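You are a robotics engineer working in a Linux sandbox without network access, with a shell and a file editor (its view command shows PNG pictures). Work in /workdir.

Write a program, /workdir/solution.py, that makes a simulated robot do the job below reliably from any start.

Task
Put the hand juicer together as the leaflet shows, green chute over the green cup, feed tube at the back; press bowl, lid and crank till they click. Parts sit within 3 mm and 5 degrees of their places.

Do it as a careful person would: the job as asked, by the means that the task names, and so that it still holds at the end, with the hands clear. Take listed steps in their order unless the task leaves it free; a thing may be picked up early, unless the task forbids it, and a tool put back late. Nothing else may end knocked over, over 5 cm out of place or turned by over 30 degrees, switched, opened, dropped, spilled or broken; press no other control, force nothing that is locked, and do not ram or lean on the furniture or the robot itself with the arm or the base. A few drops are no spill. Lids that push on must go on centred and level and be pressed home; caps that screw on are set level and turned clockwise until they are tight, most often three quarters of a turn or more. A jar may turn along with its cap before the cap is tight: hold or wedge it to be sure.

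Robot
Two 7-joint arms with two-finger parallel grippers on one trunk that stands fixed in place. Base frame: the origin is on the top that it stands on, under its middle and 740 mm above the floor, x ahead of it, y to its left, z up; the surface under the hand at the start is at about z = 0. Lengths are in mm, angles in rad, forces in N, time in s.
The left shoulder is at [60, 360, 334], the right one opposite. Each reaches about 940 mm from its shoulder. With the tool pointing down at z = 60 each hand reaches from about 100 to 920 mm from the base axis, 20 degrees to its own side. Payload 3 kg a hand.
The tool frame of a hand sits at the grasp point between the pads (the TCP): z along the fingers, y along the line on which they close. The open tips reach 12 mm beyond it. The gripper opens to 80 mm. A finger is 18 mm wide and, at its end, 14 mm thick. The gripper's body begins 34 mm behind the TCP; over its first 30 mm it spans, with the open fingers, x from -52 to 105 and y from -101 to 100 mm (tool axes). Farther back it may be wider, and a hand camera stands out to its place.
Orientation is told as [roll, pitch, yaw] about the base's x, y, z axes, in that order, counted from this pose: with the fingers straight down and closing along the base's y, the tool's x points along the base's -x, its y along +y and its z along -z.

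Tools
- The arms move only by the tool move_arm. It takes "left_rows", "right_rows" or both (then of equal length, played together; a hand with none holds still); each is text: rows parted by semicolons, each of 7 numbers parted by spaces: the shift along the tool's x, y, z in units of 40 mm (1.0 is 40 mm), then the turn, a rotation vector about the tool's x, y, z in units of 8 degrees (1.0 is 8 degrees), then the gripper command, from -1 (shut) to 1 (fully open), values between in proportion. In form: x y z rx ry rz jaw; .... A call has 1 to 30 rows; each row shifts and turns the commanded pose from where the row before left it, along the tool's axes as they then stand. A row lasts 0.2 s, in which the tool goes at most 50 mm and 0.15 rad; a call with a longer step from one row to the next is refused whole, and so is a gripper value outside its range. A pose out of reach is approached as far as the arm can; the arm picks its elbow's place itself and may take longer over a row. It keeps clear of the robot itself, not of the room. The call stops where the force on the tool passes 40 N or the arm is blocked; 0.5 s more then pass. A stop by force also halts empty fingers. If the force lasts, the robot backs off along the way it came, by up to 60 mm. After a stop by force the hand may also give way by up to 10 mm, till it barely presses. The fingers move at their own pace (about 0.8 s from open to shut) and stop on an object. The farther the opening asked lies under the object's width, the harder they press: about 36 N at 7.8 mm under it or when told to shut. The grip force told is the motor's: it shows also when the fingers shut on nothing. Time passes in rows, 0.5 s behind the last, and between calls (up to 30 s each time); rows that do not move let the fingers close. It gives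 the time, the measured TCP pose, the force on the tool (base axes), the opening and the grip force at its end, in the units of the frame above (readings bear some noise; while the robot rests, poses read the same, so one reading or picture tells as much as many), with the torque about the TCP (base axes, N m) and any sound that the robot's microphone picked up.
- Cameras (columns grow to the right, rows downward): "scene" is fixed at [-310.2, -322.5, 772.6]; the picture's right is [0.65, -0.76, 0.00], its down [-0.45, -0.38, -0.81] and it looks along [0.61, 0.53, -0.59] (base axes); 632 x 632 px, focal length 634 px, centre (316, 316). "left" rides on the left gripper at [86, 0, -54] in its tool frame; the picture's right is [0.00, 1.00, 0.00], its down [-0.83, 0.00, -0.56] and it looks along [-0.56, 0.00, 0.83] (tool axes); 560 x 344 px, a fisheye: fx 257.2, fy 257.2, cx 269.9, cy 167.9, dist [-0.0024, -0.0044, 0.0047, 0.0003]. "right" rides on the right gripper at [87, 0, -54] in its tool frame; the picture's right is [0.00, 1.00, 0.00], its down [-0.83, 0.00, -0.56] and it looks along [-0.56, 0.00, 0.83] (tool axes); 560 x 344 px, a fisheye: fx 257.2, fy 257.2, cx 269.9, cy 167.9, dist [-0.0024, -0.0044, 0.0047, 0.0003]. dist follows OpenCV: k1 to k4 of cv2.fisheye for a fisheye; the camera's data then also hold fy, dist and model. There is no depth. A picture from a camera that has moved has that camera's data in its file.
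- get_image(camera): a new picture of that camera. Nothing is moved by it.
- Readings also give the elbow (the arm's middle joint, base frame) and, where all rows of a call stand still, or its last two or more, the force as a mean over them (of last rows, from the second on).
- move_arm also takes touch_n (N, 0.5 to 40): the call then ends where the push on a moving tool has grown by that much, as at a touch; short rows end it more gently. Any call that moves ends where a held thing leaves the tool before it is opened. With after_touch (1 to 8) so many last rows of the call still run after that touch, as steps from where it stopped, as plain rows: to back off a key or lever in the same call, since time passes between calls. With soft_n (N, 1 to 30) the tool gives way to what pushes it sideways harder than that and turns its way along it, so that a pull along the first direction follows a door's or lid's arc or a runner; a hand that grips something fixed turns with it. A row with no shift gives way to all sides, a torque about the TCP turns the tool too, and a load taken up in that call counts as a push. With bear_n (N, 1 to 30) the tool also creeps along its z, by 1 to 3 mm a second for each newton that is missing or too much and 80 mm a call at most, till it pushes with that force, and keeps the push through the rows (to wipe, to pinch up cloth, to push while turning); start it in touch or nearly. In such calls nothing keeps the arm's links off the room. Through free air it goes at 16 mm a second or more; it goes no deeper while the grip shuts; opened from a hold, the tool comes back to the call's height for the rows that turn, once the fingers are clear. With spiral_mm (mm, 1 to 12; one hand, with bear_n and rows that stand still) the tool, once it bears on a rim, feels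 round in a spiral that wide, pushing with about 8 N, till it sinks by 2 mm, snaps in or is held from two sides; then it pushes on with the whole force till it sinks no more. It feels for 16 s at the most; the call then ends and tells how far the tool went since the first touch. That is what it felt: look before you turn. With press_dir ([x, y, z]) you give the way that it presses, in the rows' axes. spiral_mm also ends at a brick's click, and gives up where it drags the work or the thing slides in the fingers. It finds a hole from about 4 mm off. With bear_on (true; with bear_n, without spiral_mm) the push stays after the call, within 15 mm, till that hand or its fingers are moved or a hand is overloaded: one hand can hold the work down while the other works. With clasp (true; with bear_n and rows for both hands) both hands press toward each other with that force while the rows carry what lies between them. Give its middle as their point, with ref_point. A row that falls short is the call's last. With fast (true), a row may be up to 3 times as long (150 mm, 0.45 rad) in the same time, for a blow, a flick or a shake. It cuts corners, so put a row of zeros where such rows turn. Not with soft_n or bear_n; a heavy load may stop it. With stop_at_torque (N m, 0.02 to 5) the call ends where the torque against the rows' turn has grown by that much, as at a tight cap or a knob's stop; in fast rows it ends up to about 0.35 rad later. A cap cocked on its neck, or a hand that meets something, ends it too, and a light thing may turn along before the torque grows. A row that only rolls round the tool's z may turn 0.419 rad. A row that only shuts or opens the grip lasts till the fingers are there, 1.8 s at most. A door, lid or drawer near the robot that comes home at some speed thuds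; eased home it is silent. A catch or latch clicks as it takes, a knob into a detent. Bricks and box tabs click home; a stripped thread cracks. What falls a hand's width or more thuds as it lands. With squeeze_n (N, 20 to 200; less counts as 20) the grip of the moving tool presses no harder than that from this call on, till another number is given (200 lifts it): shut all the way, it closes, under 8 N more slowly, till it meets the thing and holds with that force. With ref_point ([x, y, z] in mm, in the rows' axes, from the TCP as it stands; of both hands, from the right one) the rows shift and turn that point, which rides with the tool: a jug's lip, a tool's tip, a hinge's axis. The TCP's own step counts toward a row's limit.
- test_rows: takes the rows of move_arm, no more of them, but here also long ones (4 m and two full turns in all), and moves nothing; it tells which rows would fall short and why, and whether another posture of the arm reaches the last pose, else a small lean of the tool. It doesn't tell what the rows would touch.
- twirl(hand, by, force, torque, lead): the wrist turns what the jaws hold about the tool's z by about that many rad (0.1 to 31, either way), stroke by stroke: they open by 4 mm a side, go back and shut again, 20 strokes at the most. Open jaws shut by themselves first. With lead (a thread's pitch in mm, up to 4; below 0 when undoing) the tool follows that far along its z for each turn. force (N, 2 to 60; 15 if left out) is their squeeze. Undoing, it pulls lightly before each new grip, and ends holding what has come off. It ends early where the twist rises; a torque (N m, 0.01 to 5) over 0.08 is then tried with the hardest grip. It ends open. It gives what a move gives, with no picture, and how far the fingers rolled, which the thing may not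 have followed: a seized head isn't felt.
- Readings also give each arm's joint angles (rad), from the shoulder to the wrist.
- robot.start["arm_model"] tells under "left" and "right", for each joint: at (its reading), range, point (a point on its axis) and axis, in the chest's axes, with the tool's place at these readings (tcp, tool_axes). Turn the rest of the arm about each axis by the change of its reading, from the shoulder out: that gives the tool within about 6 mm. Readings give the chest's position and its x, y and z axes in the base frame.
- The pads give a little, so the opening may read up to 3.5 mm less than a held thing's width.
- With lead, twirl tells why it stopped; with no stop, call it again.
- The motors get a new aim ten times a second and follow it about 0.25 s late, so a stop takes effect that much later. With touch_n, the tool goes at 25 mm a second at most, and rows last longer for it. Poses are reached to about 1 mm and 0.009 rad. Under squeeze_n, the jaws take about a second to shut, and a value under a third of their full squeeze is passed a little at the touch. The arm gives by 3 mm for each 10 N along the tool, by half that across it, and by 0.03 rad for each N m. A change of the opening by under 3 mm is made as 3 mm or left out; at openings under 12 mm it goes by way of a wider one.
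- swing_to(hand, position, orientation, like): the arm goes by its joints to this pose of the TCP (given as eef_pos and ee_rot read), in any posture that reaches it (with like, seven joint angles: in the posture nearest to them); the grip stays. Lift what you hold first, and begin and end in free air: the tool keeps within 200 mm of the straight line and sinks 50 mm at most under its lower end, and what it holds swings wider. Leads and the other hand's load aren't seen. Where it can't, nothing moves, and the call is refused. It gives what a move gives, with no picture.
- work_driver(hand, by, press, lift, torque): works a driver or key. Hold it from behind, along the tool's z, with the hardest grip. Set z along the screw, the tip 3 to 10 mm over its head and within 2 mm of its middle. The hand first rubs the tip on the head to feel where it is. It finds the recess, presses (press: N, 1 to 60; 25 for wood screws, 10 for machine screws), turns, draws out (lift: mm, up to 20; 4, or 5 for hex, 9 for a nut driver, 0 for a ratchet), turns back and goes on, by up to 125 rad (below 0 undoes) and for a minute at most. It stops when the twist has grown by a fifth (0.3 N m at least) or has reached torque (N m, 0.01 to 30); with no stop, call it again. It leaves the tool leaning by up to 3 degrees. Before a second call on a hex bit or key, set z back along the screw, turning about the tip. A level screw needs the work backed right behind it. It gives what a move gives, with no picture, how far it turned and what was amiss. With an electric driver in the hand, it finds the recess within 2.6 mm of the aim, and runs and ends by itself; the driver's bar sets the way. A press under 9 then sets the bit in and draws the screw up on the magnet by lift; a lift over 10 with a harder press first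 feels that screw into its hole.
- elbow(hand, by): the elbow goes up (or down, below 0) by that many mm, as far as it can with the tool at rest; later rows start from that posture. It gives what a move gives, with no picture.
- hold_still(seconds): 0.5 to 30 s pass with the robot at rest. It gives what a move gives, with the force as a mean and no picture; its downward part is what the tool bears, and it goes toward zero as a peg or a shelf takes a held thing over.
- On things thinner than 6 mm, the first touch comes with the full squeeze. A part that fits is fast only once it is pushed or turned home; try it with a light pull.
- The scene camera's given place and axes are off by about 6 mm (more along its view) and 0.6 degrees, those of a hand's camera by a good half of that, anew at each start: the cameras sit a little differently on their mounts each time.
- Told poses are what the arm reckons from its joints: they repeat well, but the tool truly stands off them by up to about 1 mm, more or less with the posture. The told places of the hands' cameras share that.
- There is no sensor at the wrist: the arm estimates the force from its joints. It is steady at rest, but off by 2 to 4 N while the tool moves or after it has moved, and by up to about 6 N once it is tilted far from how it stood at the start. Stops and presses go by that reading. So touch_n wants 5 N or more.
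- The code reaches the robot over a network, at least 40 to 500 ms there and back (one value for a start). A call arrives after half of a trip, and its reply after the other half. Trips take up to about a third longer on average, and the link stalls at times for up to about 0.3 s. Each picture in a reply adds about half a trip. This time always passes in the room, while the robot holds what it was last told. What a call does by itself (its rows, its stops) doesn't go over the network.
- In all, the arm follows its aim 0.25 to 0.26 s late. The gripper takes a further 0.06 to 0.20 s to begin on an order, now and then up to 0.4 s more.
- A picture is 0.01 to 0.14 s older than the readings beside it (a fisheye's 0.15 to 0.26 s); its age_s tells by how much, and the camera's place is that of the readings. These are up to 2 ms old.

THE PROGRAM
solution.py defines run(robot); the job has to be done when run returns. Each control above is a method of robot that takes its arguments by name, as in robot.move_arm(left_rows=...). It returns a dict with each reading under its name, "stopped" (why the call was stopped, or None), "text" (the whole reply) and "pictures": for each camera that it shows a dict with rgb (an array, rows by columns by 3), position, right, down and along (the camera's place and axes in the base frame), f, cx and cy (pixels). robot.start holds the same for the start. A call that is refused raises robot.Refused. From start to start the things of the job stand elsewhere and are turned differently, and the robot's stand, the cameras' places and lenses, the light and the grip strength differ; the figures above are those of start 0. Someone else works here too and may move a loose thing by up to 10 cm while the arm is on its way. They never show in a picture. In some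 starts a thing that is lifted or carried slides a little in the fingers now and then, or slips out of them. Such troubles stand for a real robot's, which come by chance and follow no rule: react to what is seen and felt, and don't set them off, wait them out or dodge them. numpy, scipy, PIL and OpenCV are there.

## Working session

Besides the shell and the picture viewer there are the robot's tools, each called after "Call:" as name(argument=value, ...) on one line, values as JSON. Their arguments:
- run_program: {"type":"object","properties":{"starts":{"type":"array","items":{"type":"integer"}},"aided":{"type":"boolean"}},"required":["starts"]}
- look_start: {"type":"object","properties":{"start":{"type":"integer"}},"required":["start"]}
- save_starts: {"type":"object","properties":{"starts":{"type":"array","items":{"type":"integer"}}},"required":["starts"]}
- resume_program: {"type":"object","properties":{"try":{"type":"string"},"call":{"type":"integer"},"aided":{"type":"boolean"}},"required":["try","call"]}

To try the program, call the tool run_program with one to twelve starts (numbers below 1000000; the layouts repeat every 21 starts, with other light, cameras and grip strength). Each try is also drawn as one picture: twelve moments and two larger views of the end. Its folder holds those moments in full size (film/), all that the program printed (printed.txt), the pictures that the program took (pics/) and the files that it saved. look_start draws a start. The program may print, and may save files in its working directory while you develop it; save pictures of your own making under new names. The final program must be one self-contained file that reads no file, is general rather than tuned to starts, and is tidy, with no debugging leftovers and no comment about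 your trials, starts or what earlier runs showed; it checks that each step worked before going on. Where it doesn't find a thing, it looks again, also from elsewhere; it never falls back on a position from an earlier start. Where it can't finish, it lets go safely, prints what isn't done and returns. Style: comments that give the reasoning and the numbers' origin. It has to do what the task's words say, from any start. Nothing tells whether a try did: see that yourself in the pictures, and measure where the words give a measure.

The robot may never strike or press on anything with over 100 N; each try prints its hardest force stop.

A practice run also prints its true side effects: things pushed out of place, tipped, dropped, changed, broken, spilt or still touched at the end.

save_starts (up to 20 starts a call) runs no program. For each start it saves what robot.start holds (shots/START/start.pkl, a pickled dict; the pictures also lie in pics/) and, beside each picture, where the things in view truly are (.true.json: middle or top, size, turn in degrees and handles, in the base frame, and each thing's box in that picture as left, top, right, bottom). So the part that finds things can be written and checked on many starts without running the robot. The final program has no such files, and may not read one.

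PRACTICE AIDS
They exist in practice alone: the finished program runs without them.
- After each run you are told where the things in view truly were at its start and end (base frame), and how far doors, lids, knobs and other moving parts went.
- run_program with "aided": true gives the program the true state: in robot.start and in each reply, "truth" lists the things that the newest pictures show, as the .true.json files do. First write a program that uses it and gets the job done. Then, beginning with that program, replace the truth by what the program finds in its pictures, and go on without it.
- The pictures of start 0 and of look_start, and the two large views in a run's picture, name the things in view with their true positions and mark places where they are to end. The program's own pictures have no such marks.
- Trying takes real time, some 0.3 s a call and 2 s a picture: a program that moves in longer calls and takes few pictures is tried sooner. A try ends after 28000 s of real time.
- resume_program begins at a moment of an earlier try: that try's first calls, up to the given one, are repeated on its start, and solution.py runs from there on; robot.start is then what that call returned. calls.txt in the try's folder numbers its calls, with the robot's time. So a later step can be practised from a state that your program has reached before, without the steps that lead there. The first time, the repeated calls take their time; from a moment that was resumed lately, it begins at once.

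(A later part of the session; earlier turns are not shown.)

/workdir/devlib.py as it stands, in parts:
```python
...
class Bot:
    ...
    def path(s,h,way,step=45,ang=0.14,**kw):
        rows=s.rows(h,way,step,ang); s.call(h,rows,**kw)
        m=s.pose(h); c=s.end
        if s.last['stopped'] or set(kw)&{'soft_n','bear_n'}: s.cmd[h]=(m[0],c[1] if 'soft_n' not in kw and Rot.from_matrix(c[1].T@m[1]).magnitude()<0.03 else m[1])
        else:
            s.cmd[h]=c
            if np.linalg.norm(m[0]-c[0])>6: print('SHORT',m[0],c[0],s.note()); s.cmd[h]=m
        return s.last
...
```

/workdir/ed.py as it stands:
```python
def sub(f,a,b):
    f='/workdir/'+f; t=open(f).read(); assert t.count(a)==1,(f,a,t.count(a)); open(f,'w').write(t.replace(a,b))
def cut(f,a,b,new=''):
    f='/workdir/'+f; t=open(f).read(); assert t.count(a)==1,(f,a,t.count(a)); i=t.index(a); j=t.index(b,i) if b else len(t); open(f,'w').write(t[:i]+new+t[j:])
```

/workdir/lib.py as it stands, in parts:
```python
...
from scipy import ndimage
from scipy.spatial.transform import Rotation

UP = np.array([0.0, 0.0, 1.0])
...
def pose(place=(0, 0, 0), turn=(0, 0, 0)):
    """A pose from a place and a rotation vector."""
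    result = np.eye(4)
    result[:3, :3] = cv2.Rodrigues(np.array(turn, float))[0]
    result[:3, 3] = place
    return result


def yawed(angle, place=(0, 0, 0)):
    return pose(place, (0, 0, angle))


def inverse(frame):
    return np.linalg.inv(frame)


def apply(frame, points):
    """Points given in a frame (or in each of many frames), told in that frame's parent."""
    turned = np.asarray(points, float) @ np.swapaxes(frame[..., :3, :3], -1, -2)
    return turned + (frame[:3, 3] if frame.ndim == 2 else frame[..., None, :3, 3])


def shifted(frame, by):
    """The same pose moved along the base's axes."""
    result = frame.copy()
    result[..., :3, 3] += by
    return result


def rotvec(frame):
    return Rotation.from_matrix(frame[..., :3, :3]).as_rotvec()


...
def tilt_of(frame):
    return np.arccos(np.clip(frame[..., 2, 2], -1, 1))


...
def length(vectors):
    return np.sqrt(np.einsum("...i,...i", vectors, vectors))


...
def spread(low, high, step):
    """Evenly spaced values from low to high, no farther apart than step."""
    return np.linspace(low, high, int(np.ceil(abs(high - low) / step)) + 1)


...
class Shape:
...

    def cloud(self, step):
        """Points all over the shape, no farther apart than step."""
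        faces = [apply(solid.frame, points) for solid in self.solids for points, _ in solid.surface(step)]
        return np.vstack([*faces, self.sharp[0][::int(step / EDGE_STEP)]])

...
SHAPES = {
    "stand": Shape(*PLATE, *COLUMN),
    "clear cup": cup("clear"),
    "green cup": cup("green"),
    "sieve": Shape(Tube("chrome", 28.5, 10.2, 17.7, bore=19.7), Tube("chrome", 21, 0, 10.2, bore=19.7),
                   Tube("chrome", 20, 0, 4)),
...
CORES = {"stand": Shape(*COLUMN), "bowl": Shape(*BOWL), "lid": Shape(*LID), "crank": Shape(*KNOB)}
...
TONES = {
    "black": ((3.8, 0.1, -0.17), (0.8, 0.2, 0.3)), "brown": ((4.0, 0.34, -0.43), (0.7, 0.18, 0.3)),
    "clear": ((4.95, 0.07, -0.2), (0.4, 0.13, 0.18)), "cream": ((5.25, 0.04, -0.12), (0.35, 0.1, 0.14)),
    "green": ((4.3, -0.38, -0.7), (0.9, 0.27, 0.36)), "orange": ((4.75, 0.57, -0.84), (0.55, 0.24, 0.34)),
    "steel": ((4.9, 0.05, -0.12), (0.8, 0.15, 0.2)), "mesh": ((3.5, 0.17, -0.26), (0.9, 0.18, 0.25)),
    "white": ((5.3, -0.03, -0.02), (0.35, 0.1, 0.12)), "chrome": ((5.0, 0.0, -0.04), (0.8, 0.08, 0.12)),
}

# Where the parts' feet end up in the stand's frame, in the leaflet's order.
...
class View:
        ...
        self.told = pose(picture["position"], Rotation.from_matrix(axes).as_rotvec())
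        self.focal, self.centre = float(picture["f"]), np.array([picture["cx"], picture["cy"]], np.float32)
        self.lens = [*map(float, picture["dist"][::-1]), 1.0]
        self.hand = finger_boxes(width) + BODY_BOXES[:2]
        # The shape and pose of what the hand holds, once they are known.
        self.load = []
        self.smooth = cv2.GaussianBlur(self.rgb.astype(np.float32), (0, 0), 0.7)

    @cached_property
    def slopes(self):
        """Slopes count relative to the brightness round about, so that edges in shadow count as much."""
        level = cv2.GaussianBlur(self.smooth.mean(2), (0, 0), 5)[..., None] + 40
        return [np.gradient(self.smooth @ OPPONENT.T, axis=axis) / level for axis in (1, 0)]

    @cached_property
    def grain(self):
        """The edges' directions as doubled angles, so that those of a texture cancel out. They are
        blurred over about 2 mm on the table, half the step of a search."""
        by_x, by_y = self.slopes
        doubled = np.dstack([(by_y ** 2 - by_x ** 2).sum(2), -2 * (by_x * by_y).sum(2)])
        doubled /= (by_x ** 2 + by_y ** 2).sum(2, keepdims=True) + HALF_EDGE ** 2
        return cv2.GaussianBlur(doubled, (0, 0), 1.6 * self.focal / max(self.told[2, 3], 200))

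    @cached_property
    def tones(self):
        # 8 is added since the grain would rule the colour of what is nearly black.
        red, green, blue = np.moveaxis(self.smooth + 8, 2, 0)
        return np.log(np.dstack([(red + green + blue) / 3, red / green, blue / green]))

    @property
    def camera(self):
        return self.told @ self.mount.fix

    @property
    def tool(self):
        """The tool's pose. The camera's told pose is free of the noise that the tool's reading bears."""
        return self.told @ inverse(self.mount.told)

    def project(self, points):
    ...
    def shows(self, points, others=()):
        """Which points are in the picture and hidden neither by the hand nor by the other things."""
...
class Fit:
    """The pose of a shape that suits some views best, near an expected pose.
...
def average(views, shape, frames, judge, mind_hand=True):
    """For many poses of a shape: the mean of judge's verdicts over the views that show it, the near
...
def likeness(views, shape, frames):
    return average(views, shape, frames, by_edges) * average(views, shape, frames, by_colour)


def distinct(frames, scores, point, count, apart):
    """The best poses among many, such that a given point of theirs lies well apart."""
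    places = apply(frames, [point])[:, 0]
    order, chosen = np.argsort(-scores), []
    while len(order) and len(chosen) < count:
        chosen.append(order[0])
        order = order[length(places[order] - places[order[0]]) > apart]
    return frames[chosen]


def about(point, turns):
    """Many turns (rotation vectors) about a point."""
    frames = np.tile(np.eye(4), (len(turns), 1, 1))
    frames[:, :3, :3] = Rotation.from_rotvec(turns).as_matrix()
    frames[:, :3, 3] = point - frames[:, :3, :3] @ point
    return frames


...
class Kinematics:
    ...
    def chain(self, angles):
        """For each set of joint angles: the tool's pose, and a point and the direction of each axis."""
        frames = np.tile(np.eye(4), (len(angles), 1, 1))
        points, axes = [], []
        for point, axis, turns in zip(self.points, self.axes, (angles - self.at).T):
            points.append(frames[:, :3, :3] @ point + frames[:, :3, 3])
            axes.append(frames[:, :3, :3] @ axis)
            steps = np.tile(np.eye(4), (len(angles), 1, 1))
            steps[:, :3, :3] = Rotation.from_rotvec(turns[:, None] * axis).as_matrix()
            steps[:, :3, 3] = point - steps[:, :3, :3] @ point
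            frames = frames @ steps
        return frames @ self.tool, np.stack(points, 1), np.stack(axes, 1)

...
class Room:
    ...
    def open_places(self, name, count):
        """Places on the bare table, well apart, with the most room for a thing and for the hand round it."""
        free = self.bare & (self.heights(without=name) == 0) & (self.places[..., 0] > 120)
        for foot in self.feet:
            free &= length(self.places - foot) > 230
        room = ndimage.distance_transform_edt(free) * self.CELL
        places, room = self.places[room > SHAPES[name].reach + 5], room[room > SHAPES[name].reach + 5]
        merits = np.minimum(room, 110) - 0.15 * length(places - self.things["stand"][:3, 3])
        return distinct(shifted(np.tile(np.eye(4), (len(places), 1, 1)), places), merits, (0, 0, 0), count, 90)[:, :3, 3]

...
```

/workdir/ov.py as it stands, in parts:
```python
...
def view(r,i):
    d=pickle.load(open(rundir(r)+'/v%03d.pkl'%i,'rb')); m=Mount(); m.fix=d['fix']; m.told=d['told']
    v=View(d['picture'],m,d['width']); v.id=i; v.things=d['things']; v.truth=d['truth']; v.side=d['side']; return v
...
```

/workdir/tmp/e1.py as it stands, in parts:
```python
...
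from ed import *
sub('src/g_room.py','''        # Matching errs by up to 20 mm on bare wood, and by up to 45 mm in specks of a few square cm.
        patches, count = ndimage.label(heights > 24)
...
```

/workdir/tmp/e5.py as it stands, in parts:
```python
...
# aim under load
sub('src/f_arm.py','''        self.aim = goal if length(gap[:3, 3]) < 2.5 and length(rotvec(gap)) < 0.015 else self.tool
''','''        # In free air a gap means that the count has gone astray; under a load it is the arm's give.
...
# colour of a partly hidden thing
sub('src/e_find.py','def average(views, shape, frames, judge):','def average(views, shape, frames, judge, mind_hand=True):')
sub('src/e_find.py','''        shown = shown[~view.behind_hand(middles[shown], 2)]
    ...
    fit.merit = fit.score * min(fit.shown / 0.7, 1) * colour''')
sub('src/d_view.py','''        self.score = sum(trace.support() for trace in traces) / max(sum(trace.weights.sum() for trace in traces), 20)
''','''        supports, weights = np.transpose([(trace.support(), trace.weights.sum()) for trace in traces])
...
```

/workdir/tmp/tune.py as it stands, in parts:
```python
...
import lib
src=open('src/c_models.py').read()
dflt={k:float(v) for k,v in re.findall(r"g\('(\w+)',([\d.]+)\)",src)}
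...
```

View /workdir/tmp/o.png

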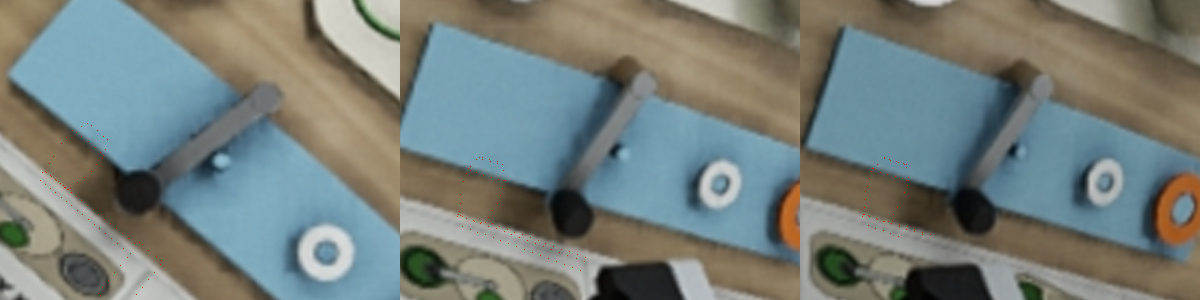

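```bash
cd /workdir; cp -r src tmp/src_027; cat > tmp/e2.py <<'E'
import sys; sys.path.insert(0,'/workdir')
from ed import *
sub('src/a_head.py','from scipy.spatial.transform import Rotation','from scipy.spatial import ConvexHull, KDTree\nfrom scipy.spatial.transform import Rotation')
sub('src/a_head.py','''def inverse(frame):''','''def poses(places, turns):
    """The same for many places and rotation vectors."""
    result = np.tile(np.eye(4), (len(turns), 1, 1))
    result[:, :3, :3] = Rotation.from_rotvec(turns).as_matrix()
    result[:, :3, 3] = places
    return result


def about(point, turns):
    """Many turns about a point."""
    return poses(point, turns) @ pose(-np.asarray(point))


def inverse(frame):''')
sub('src/a_head.py','''def rotvec(frame):''','''def drawn_back(tool, by):
    """A tool pose moved back along its own fingers."""
    return tool @ pose(-by * UP)


def rotvec(frame):''')
sub('src/b_shapes.py','''    def cloud(self, step):''','''    @cached_property
    def floors(self):
        """The planes that the shape can lie on: their outward normals, and how high its weight then is."""
        planes = ConvexHull(self.points).equations
        return planes[:, :3], -planes[:, :3] @ self.skin.mean(0) - planes[:, 3]

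    def floor_near(self, down, angle):
        """The plane that the shape would tip onto within some angle, if there is one."""
        normals, heights = self.floors
        near = normals @ down > np.cos(angle)
        return normals[near][heights[near].argmin()] if near.any() else None

    def cloud(self, step):''')
sub('src/f_arm.py','''            steps = np.tile(np.eye(4), (len(angles), 1, 1))
            steps[:, :3, :3] = Rotation.from_rotvec(turns[:, None] * axis).as_matrix()
            steps[:, :3, 3] = point - steps[:, :3, :3] @ point
            frames = frames @ steps
''','''            frames = frames @ about(point, turns[:, None] * axis)
''')
sub('src/c_models.py','''    "white": ((5.3, -0.03, -0.02), (0.35, 0.1, 0.12)), "chrome": ((5.0, 0.0, -0.04), (0.8, 0.08, 0.12)),
''','''    "white": ((5.3, -0.03, -0.02), (0.35, 0.1, 0.12)), "chrome": ((5.0, 0.0, -0.04), (0.8, 0.08, 0.12)),
    "blue": ((5.0, -0.3, 0.08), (0.6, 0.1, 0.12)),
''')
cut('src/e_find.py','def about(point, turns):',None,'''def settled(shape, frame):
    """The nearby pose in which a thing lies on a level top, and on the table if it is close to that. None
    if there is no such pose."""
    if (floor := shape.floor_near(-frame[2, :3], 0.25)) is None:
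        return None
    frame = about(apply(frame, shape.middle), [np.cross(UP, frame[:3, :3] @ floor)])[0] @ frame
    lowest = apply(frame, shape.points)[:, 2].min()
    return shifted(frame, -lowest * UP * (lowest < 6))


def flipped(shape, frame):
    return frame @ about(shape.middle, [(np.pi, 0, 0)])[0]


@cache
def rests(name, tumbled):
    """The ways in which a thing may rest with its core's middle over the origin, but for turns about
    the core's axis."""
    shape, core = SHAPES[name], CORES.get(name, SHAPES[name])
    # Each is a tilt and that middle's height. The ring and the washer lie on pads of the draining board,
    # and the crank may stand on its peg there, or lean on the board, or lie with its knob on it.
    stances = [(0, core.middle[2]), *{"ring": [(0, 20)], "washer": [(0, 20)],
                                      "crank": [(0, 32), (0, 58), (np.pi / 2, 23)]}.get(name, ())]
    for normal in shape.floors[0] if tumbled and name not in ("ring", "washer") else ():
        floor = shape.floor_near(normal, 0.5)
        tilt, height = np.arccos(-floor[2]), (shape.points @ floor).max() - core.middle @ floor
        if floor @ normal > 0.999 and all(abs(tilt - other) > 0.25 or abs(height - level) > 6 for other, level in stances):
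            stances.append((tilt, height))
    return np.array([yawed(yaw, height * UP) @ pose(turn=(tilt, 0, 0)) @ pose(-core.middle) for tilt, height in stances
                     for yaw in (spread(0, 2 * np.pi, 0.53)[1:] if np.sin(tilt) > 0.1 else [0])])


def restings(name, place):
    """Poses in which a thing may be put down at a place."""
    shape = SHAPES[name]
    frames = [np.eye(4)]
    if name == "crank":
        frames = [settled(shape, pose(turn=(side * np.pi / 2, 0, 0))) for side in (1, -1)] + frames
    return [yawed(yaw, place) @ shifted(frame, -apply(frame, shape.middle) * (1, 1, 0))
            for frame in frames for yaw in (spread(0, 2 * np.pi, np.pi / 4)[1:] if name in CORES else [0])]


def refined(views, name, frames, tumbled):
    """The likeliest pose of a thing near any of the given ones, by random steps from the best so far."""
    shape, core = SHAPES[name], CORES.get(name, SHAPES[name])
    doubts = [2, 2, 3, 0.12, 0.12, 0.12] if tumbled else [1.5, 1.5, 0, 0, 0, 0.04]
    random = np.random.default_rng(0)
    for scale in (1, 1, 0.6, 0.3, 0):
        sunk = apply(frames, shape.points[::8])[..., 2].min(1) < -6
        frames = frames[np.argsort(sunk - likeness(views, shape, frames))[:40]]
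        steps = random.normal(size=(600, 6)) * doubts * scale
        more = shifted(random.choice(frames, 600) @ about(core.middle, steps[:, 3:]), steps[:, :3])
        frames = np.vstack([frames, more])
    return frames[0]


def candidates(views, name, places, tumbled=False, weigh=lambda points: 1):
    """The likeliest poses of a thing that rests at one of the places. weigh tells how likely these are."""
    shape, core, ways = SHAPES[name], CORES.get(name, SHAPES[name]), rests(name, tumbled)
    # The colour is cheap to judge and little changed by a turn, so it thins out the places first.
    by_height = {round(apply(way, core.middle)[2] / 8): way for way in ways}.values()
    colours = np.max([average(views, core, shifted(np.tile(way, (len(places), 1, 1)), places), by_colour)
                      for way in by_height], 0)
    places = places[np.argsort(-colours * weigh(places))[:min((colours > 0.3).sum(), 40000 // len(ways))]]
    if not len(places):
        return []
    frames = shifted(np.tile(ways, (len(places), 1, 1, 1)), places[:, None]).reshape(-1, 4, 4)
    chosen = distinct(apply(frames, [core.middle])[:, 0], likeness(views, core, frames) * weigh(frames[:, :3, 3]), 6, 15)
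    if core is shape and not tumbled:
        return list(frames[chosen])
    spins = about(core.middle, spread(0, 2 * np.pi, 0.07 if name in CORES else 7)[1:, None] * UP)
    return [refined(views, name, shifted((ways[:, None] @ spins).reshape(-1, 4, 4), places[index // len(ways)]), tumbled)
            for index in chosen]


def showing(views, shape, frame, count):
    """The nearest views among those that show a thing."""
    middle = apply(frame, [shape.middle])
    views = [view for view in views if view.shows(middle)[0]]
    return sorted(views, key=lambda view: length(view.camera[:3, 3] - middle[0]))[:count]


def sighting(views, name, frame, doubt=2.0, others=(), tumbled=False):
    """A resting thing fitted near a pose (doubt: how near, in mm), with merit telling how surely it is that."""
    shape = SHAPES[name]

    def fit_near(frame, tilt):
        # A round thing's turn about its own axis can't be told.
        turn = 0.05 if name in CORES or abs(frame[2, 2]) < 0.99 else 1e-4
        rise = 0.7 if tilt < 0.01 and apply(frame, shape.points)[:, 2].min() < 6 else 2.5
        return Fit(views, shape, frame, [doubt, doubt, rise, tilt, tilt, turn], pose(apply(frame, shape.middle)), others)

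    fit = free = fit_near(frame, 0.06 if tumbled else 0.004)
    # A picture from above hardly shows a slope, so the thing is taken to lie flat if that suits as well.
    for rest in (settled(shape, near) for near in (frame, free.frame) if tumbled):
        if rest is not None and (flat := fit_near(rest, 0.004)).score > fit.score - 0.05 * (fit is free):
            fit = flat
    # A few edges of a thing that is mostly hidden fit almost anywhere.
    colour = average(views, shape, fit.frame[None], by_colour, mind_hand=False)[0]
    fit.merit = fit.score * min(fit.shown / 0.7, 1) * colour
    return fit


''')
cut('src/e_find.py','def distinct(','def settled','''def distinct(places, scores, count, apart):
    """The indices of the best places among many, such that they lie well apart."""
    order, chosen = np.argsort(-scores), []
    while len(order) and len(chosen) < count:
        chosen.append(order[0])
        order = order[length(places[order] - places[order[0]]) > apart]
    return chosen


''')
sub('src/g_room.py',"return distinct(shifted(np.tile(np.eye(4), (len(places), 1, 1)), places), merits, (0, 0, 0), count, 90)[:, :3, 3]","return places[distinct(places, merits, count, 90)]")
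sub('src/d_view.py','''    @property
    def camera(self):''','''    def share_of(self, colour):
        """The share of the picture that has one of the TONES."""
        middle, width = TONES[colour]
        return (length((self.tones - middle) / width) < 2).mean()

    @property
    def camera(self):''')
E
python3 tmp/e2.py; python3 build.py; cat > tmp/t1.py <<'E'
import sys; sys.path.insert(0,'/workdir')
from lib import *
import ov
for n in SHAPES:
    if n=='stand': continue
    W=rests(n,True); c=CORES.get(n,SHAPES[n]); print(n,len(W),sorted({(round(float(tilt_of(w)),2),round(float(apply(w,c.middle)[2]))) for w in W}),SHAPES[n].skin.mean(0).round())
print(restings('crank',np.array([300,0,0]))[7].round(2))
for r,i in (('27:50',72),('27:50',73),('27:57',70),('27:57',71),('27:58',76),('27:58',77),('27:49',49),('27:53',36),('27:59',36)):
    try: v=ov.view(r,i)
    except: continue
    t=v.tones; m=(t[...,1]-t[...,2]<-0.15)&(t[...,0]>4.4); print(r,i,'%.3f %.3f'%(v.share_of('blue'),m.mean()),np.median(t[m],0).round(2),t[m].std(0).round(2))
E
python3 tmp/t1.py
```

```text
clear cup 14 [(0.0, 26), (1.52, 26), (3.14, 26)] [-0. -0. 17.]
green cup 14 [(0.0, 26), (1.52, 26), (3.14, 26)] [-0. -0. 17.]
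sieve 26 [(0.0, 9), (0.93, 22), (1.56, 28), (3.14, 9)] [-0. -0.  8.]
ring 2 [(0.0, 2), (0.0, 20)] [-0.  0.  2.]
bowl 50 [(0.0, 23), (0.96, 48), (1.57, 42), (1.57, 74), (2.4, 45), (3.14, 23)] [ 9.  0. 13.]
cage 14 [(0.0, 26), (1.57, 38), (3.14, 26)] [-0. -0. 25.]
strainer 14 [(0.0, 31), (1.5, 27), (3.14, 31)] [-0. -0. 33.]
auger 14 [(0.0, 47), (1.57, 19), (3.14, 47)] [ 0. -0. 37.]
washer 2 [(0.0, 2), (0.0, 20)] [-0.  0.  2.]
lid 25 [(0.0, 16), (1.57, 46), (2.8, 30)] [-0.  3. 26.]
pusher 26 [(0.0, 17), (1.57, 18), (2.3, 22), (3.14, 15)] [-0. -0. 21.]
crank 63 [(0.0, 32), (0.0, 46), (0.0, 58), (0.31, 23), (0.69, 22), (1.57, 11), (1.57, 23), (2.49, 18)] [51. -0. 35.]
[[ 1.0000e+00 -5.0000e-02 -0.0000e+00  2.5995e+02]
 [-0.0000e+00  0.0000e+00 -1.0000e+00  3.1500e+01]
 [ 5.0000e-02  1.0000e+00  0.0000e+00  7.2900e+00]
 [ 0.0000e+00  0.0000e+00  0.0000e+00  1.0000e+00]]
27:50 72 0.126 0.121 [ 4.98 -0.23  0.02] [0.16 0.03 0.01]
27:50 73 0.171 0.161 [ 5.14 -0.21  0.02] [0.19 0.04 0.01]
27:57 70 0.051 0.049 [ 4.85 -0.28  0.03] [0.15 0.03 0.02]
27:57 71 0.042 0.039 [ 4.91 -0.28  0.03] [0.13 0.03 0.03]
27:58 76 0.016 0.016 [ 5.1  -0.26  0.06] [0.16 0.04 0.03]
27:58 77 0.013 0.014 [ 5.12 -0.25  0.05] [0.19 0.05 0.04]
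27:49 49 0.047 0.047 [ 5.14 -0.33  0.1 ] [0.13 0.05 0.02]
27:53 36 0.020 0.017 [ 4.72 -0.31  0.11] [0.13 0.05 0.02]
27:59 36 0.044 0.042 [ 5.25 -0.3   0.06] [0.24 0.04 0.02]
```

```bash
cd /workdir; ls; wc -l src/*; cat src/a_head.py src/b_shapes.py
```

```text
__pycache__
build.py
data.py
devjob.py
devlib.py
dv.py
ed.py
lib.py
mont.py
ov.py
par.sh
pics
runs
rz.py
shots
sm.py
solution.py
src
start0
tmp
vis.py
   120 src/a_head.py
   218 src/b_shapes.py
    73 src/c_models.py
   291 src/d_view.py
   159 src/e_find.py
   194 src/f_arm.py
   162 src/g_room.py
   156 src/h_plan.py
   575 src/i_job.py
  1948 total
"""Puts the hand juicer together in the leaflet's order.

Every part is a small model of tubes and boxes. The models' edges are fitted to the hand cameras'
pictures, which gives the parts' poses on the table, in the fingers and on the juicer, and corrects
the cameras' mounts. Each part is then taken with a grasp that is clear of its surroundings at both
ends, lowered by feel, and checked in a picture before the next one is fetched.

Lengths are in mm, angles in rad, forces in N. A pose is a 4 x 4 matrix.
"""
import contextlib
import copy
import itertools
from functools import cache, cached_property

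import cv2
import numpy as np
from scipy import ndimage
from scipy.spatial import ConvexHull, KDTree
from scipy.spatial.transform import Rotation

UP = np.array([0.0, 0.0, 1.0])
HANDS = ("left", "right")


# ---------------------------------------------------------------------------------------------
# Poses

def pose(place=(0, 0, 0), turn=(0, 0, 0)):
    """A pose from a place and a rotation vector."""
    result = np.eye(4)
    result[:3, :3] = cv2.Rodrigues(np.array(turn, float))[0]
    result[:3, 3] = place
    return result


def yawed(angle, place=(0, 0, 0)):
    return pose(place, (0, 0, angle))


def poses(places, turns):
    """The same for many places and rotation vectors."""
    result = np.tile(np.eye(4), (len(turns), 1, 1))
    result[:, :3, :3] = Rotation.from_rotvec(turns).as_matrix()
    result[:, :3, 3] = places
    return result


def about(point, turns):
    """Many turns about a point."""
    return poses(point, turns) @ pose(-np.asarray(point))


def inverse(frame):
    return np.linalg.inv(frame)


def apply(frame, points):
    """Points given in a frame (or in each of many frames), told in that frame's parent."""
    turned = np.asarray(points, float) @ np.swapaxes(frame[..., :3, :3], -1, -2)
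    return turned + (frame[:3, 3] if frame.ndim == 2 else frame[..., None, :3, 3])


def shifted(frame, by):
    """The same pose moved along the base's axes."""
    result = frame.copy()
    result[..., :3, 3] += by
    return result


def drawn_back(tool, by):
    """A tool pose moved back along its own fingers."""
    return tool @ pose(-by * UP)


def rotvec(frame):
    return Rotation.from_matrix(frame[..., :3, :3]).as_rotvec()


def yaw_of(frame):
    return np.arctan2(frame[1, 0] - frame[0, 1], frame[0, 0] + frame[1, 1])


def tilt_of(frame):
    return np.arccos(np.clip(frame[..., 2, 2], -1, 1))


def wrap(angle):
    return (angle + np.pi) % (2 * np.pi) - np.pi


def length(vectors):
    return np.sqrt(np.einsum("...i,...i", vectors, vectors))


def unit(vectors):
    return vectors / (length(vectors)[..., None] + 1e-9)


def heading(angle):
    return np.stack([np.cos(angle), np.sin(angle), np.zeros_like(angle, float)], -1)


def spread(low, high, step):
    """Evenly spaced values from low to high, no farther apart than step."""
    return np.linspace(low, high, int(np.ceil(abs(high - low) / step)) + 1)


def lattice(*axes):
    return np.stack(np.meshgrid(*axes, indexing="ij"), -1).reshape(-1, len(axes))


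# The tool with its fingers straight down, closing along the base's y.
FINGERS_DOWN = pose(turn=(0, np.pi, 0))


def tool_at(place, yaw, pitch=0.0):
    """A tool pose. Its camera is behind it, seen along yaw, and a positive pitch lifts the camera."""
    return yawed(yaw, place) @ pose(turn=(0, pitch, 0)) @ FINGERS_DOWN


# ---------------------------------------------------------------------------------------------
# Shapes

# Edges are sampled this far apart: about 4 px at the nearest that the hand cameras get.
EDGE_STEP = 1.6
# Solids are shrunk by this much when sight lines are tested, so that they don't hide their own edges.
SKIN = 0.25
# So many edge points are enough to pick a shape out of a picture.
SKETCH_POINTS = 90


def slab(start, way, low, high):
    """The stretch of the lines start + t * way, t in 0..1, that lies between low and high."""
    way = np.where(np.abs(way) < 1e-9, 1e-9, way)
    first, second = (low - start) / way, (high - start) / way
    return np.maximum(np.minimum(first, second), 0), np.minimum(np.maximum(first, second), 1)


class Tube:
    """A cylinder or cone about its frame's z, hollow if bore (the inner radius) is given."""

    def __init__(self, colour, radius, foot, top, bore=0.0, top_radius=None, frame=None):
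        self.colour, self.foot, self.top, self.bore = colour, foot, top, bore
        self.radii = np.array([radius, top_radius or radius], float)
        self.frame = np.eye(4) if frame is None else frame

    def circles(self):
        """(radius, height, side of the wall, side of the end face) of each circular edge."""
        outer = [(self.radii[0], self.foot, 1, -1), (self.radii[1], self.top, 1, 1)]
        inner = [(self.bore, self.foot, -1, -1), (self.bore, self.top, -1, 1)]
        return outer + (inner if self.bore else [])

    def edges(self):
        """Points, tangents and the normals of the two faces that meet there."""
        for radius, height, wall, end in self.circles():
            out = heading(spread(0, 2 * np.pi, min(EDGE_STEP / radius, 0.4))[1:])
            yield radius * out + height * UP, np.cross(UP, out), wall * out, end * UP + 0 * out

    def flanks(self, eye):
        """Points and tangents of the two lines along which the wall turns away from the eye."""
        heights = spread(self.foot, self.top, EDGE_STEP)[1:-1]
        slope = (self.radii[1] - self.radii[0]) / (self.top - self.foot)
        share = (self.radii[0] + slope * (eye[2] - self.foot)) / (np.hypot(eye[0], eye[1]) + 1e-9)
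        if abs(share) < 1:
            radii = self.radii[0] + slope * (heights - self.foot)
            for side in (-1, 1):
                out = heading(np.arctan2(eye[1], eye[0]) + side * np.arccos(share))
                points = radii[:, None] * out + heights[:, None] * UP
                yield points, unit(UP + slope * out) + 0 * points

    def spine(self):
        """Points along the axis, each twice: with the radius there, and with its negative."""
        heights = spread(self.foot, self.top, EDGE_STEP)[1:-1]
        radii = np.interp(heights, (self.foot, self.top), self.radii)
        return [(*apply(self.frame, height * UP), *self.frame[:3, 2], side * radius)
                for side in (-1, 1) for height, radius in zip(heights, radii)]

    def blocks(self, points, eye, skin):
        """Which of the sight lines from the points to the eye pass through this solid."""
        way = eye - points
        enter, leave = slab(points[:, 2], way[:, 2], self.foot + skin, self.top - skin)
        flat, along = points[:, :2], way[:, :2]
        nearest = np.clip(-(flat * along).sum(1) / ((along ** 2).sum(1) + 1e-9), enter, leave)
        steps = np.stack([enter, nearest, leave])
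        radii = length(flat + steps[..., None] * along)
        walls = np.interp(points[:, 2] + steps * way[:, 2], (self.foot, self.top), self.radii)
        return (enter < leave) & (radii < walls - skin).any(0) & (radii.max(0) > self.bore + skin * np.sign(self.bore))

    def surface(self, step):
        """Points and normals on the wall and the end faces."""
        rings = [(np.interp(z, (self.foot, self.top), self.radii), z, 1, 0)
                 for z in spread(self.foot, self.top, step / 2)[1::2]]
        for radius, height, end in ((self.radii[0], self.foot, -1), (self.radii[1], self.top, 1)):
            rings += [(r, height, 0, end) for r in spread(self.bore, radius, step / 2)[1::2]]
        for radius, height, wall, end in rings:
            out = heading(spread(0, 2 * np.pi, min(step / radius, 1.0))[1:])
            yield radius * out + height * UP, wall * out + end * UP


class Box:
    def __init__(self, colour, xs, ys, zs, frame=None):
        self.colour = colour
        self.limits = np.array([xs, ys, zs], float)
        self.frame = np.eye(4) if frame is None else frame

    def edges(self):
        axes = np.eye(3)
        for along, sides in itertools.product(range(3), itertools.product((0, 1), repeat=2)):
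            others = [(along + 1) % 3, (along + 2) % 3]
            points = spread(*self.limits[along], EDGE_STEP)[1:-1, None] * axes[along]
            points[:, others] = self.limits[others, sides]
            normals = [(2 * side - 1) * axes[other] + 0 * points for other, side in zip(others, sides)]
            yield points, axes[along] + 0 * points, *normals

    def flanks(self, eye):
        return ()

    def spine(self):
        return ()

    def blocks(self, points, eye, skin):
        enter, leave = slab(points, eye - points, self.limits[:, 0] + skin, self.limits[:, 1] - skin)
        return enter.max(1) < leave.min(1)

    def surface(self, step):
        for axis, side in itertools.product(range(3), (0, 1)):
            points = lattice(*[[limits[side]] if k == axis else spread(*limits, step / 2)[1::2]
                               for k, limits in enumerate(self.limits)])
            yield points, (2 * side - 1) * np.eye(3)[axis] + 0 * points


class Shape:
    """A rigid thing made of solids."""

    def __init__(self, *solids):
        self.solids = solids
        self.inverses = [inverse(solid.frame) for solid in solids]
        self.sharp = [np.vstack(column) for column in zip(*map(self.open_edges, solids))]
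        patches = [(apply(solid.frame, points), normals @ solid.frame[:3, :3].T, [solid.colour] * len(points))
                   for solid in solids for points, normals in solid.surface(6)]
        self.skin, self.normals, self.colours = (np.concatenate(column) for column in zip(*patches))
        self.points = np.vstack([self.skin, self.sharp[0][::3]])
        self.low, self.high = self.points.min(0), self.points.max(0)
        self.middle = (self.low + self.high) / 2
        self.reach = length(self.points - self.middle).max()
        spine = np.array([row for solid in solids for row in solid.spine()], np.float32).reshape(-1, 7)
        stride = (len(self.sharp[0]) + len(spine)) // SKETCH_POINTS + 1
        self.sparse = [np.float32(column[::stride]) for column in self.sharp]
        self.spine = spine[stride // 2::stride]
        # Each colour gets as many samples, however small its patch: the green chute tells the bowl best.
        random, palette = np.random.default_rng(0), np.unique(self.colours)
        self.swatches = np.concatenate([random.choice(np.flatnonzero(self.colours == colour), 24) for colour in palette])

    @cached_property
    def floors(self):
        """The planes that the shape can lie on: their outward normals, and how high its weight then is."""
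        planes = ConvexHull(self.points).equations
        return planes[:, :3], -planes[:, :3] @ self.skin.mean(0) - planes[:, 3]

    def floor_near(self, down, angle):
        """The plane that the shape would tip onto within some angle, if there is one."""
        normals, heights = self.floors
        near = normals @ down > np.cos(angle)
        return normals[near][heights[near].argmin()] if near.any() else None

    def cloud(self, step):
        """Points all over the shape, no farther apart than step."""
        faces = [apply(solid.frame, points) for solid in self.solids for points, _ in solid.surface(step)]
        return np.vstack([*faces, self.sharp[0][::int(step / EDGE_STEP)]])

    def open_edges(self, solid):
        """A solid's edges, but for the seams where another one of its colour carries a face on."""
        points, *vectors = (np.vstack(column) for column in zip(*solid.edges()))
        points = apply(solid.frame, points)
        tangents, first, second = (vector @ solid.frame[:3, :3].T for vector in vectors)

        def buried(offset):
            places = points + 0.3 * offset
            return np.any([other.blocks(apply(into, places), apply(into, places + 0.001), 0)
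                           for other, into in zip(self.solids, self.inverses) if other.colour == solid.colour], 0)

        seam = (buried(first - 0.35 * second) | buried(second - 0.35 * first)) & ~buried(first + second)
        return [column[~seam] for column in (points, tangents, first, second)]

    def hides(self, points, eye, skin=SKIN):
        """Which points (in this shape's frame) it hides from the eye. Clear plastic hides too, since
        it bends what is seen through it."""
        hidden = np.zeros(len(points), bool)
        for solid, into in zip(self.solids, self.inverses):
            hidden |= solid.blocks(apply(into, points), apply(into, eye), skin)
        return hidden

    def outline(self, eye):
        """Points and tangents of the edges that show from the eye, and which lie against the background."""
        points, tangents, first, second = self.sharp
        sight = eye - points
        facing = ((first * sight).sum(1) > 0).astype(int) + ((second * sight).sum(1) > 0)
        pieces = [(points[facing > 0], tangents[facing > 0], facing[facing > 0] == 1)]
        for solid, into in zip(self.solids, self.inverses):
            for line, along in solid.flanks(apply(into, eye)):
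                pieces.append((apply(solid.frame, line), along @ solid.frame[:3, :3].T, np.ones(len(line), bool)))
        points, tangents, against = (np.concatenate(column) for column in zip(*pieces))
        shows = ~self.hides(points, eye)
        return points[shows], tangents[shows], against[shows]

    def sketch(self, eyes):
        """A thinned outline from each of many eyes, blind to what hides what: points, tangents, weights."""
        points, tangents, first, second = self.sparse
        facing = sum((eyes @ normals.T > (normals * points).sum(1)).astype(int) for normals in (first, second))
        centres, axes, radii = self.spine[:, :3], self.spine[:, 3:6], self.spine[:, 6:]
        sideways = np.cross(axes, unit(eyes[:, None] - centres))
        return (np.hstack([np.broadcast_to(points, (len(eyes), *points.shape)), centres + radii * unit(sideways)]),
                np.vstack([tangents, axes]), np.hstack([np.float32([0, 1, 0.6])[facing], length(sideways)]))


def joined(members):
    """One shape of many, each given with its pose."""
    solids = []
    for shape, frame in members:
        for solid in map(copy.copy, shape.solids):
            solid.frame = frame @ solid.frame
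            solids.append(solid)
    return Shape(*solids)


class Wire:
    """Broken lines that always show as edges."""

    def __init__(self, *lines):
        stretches = [(start, end - start) for line in np.array(lines) for start, end in zip(line, line[1:])]
        shares = np.linspace(0.1, 0.9, 12)[:, None]
        self.points = np.vstack([start + shares * way for start, way in stretches])
        self.tangents = np.vstack([unit(way) + 0 * shares for _, way in stretches])

    def outline(self, eye):
        return self.points, self.tangents, np.ones(len(self.points), bool)
```

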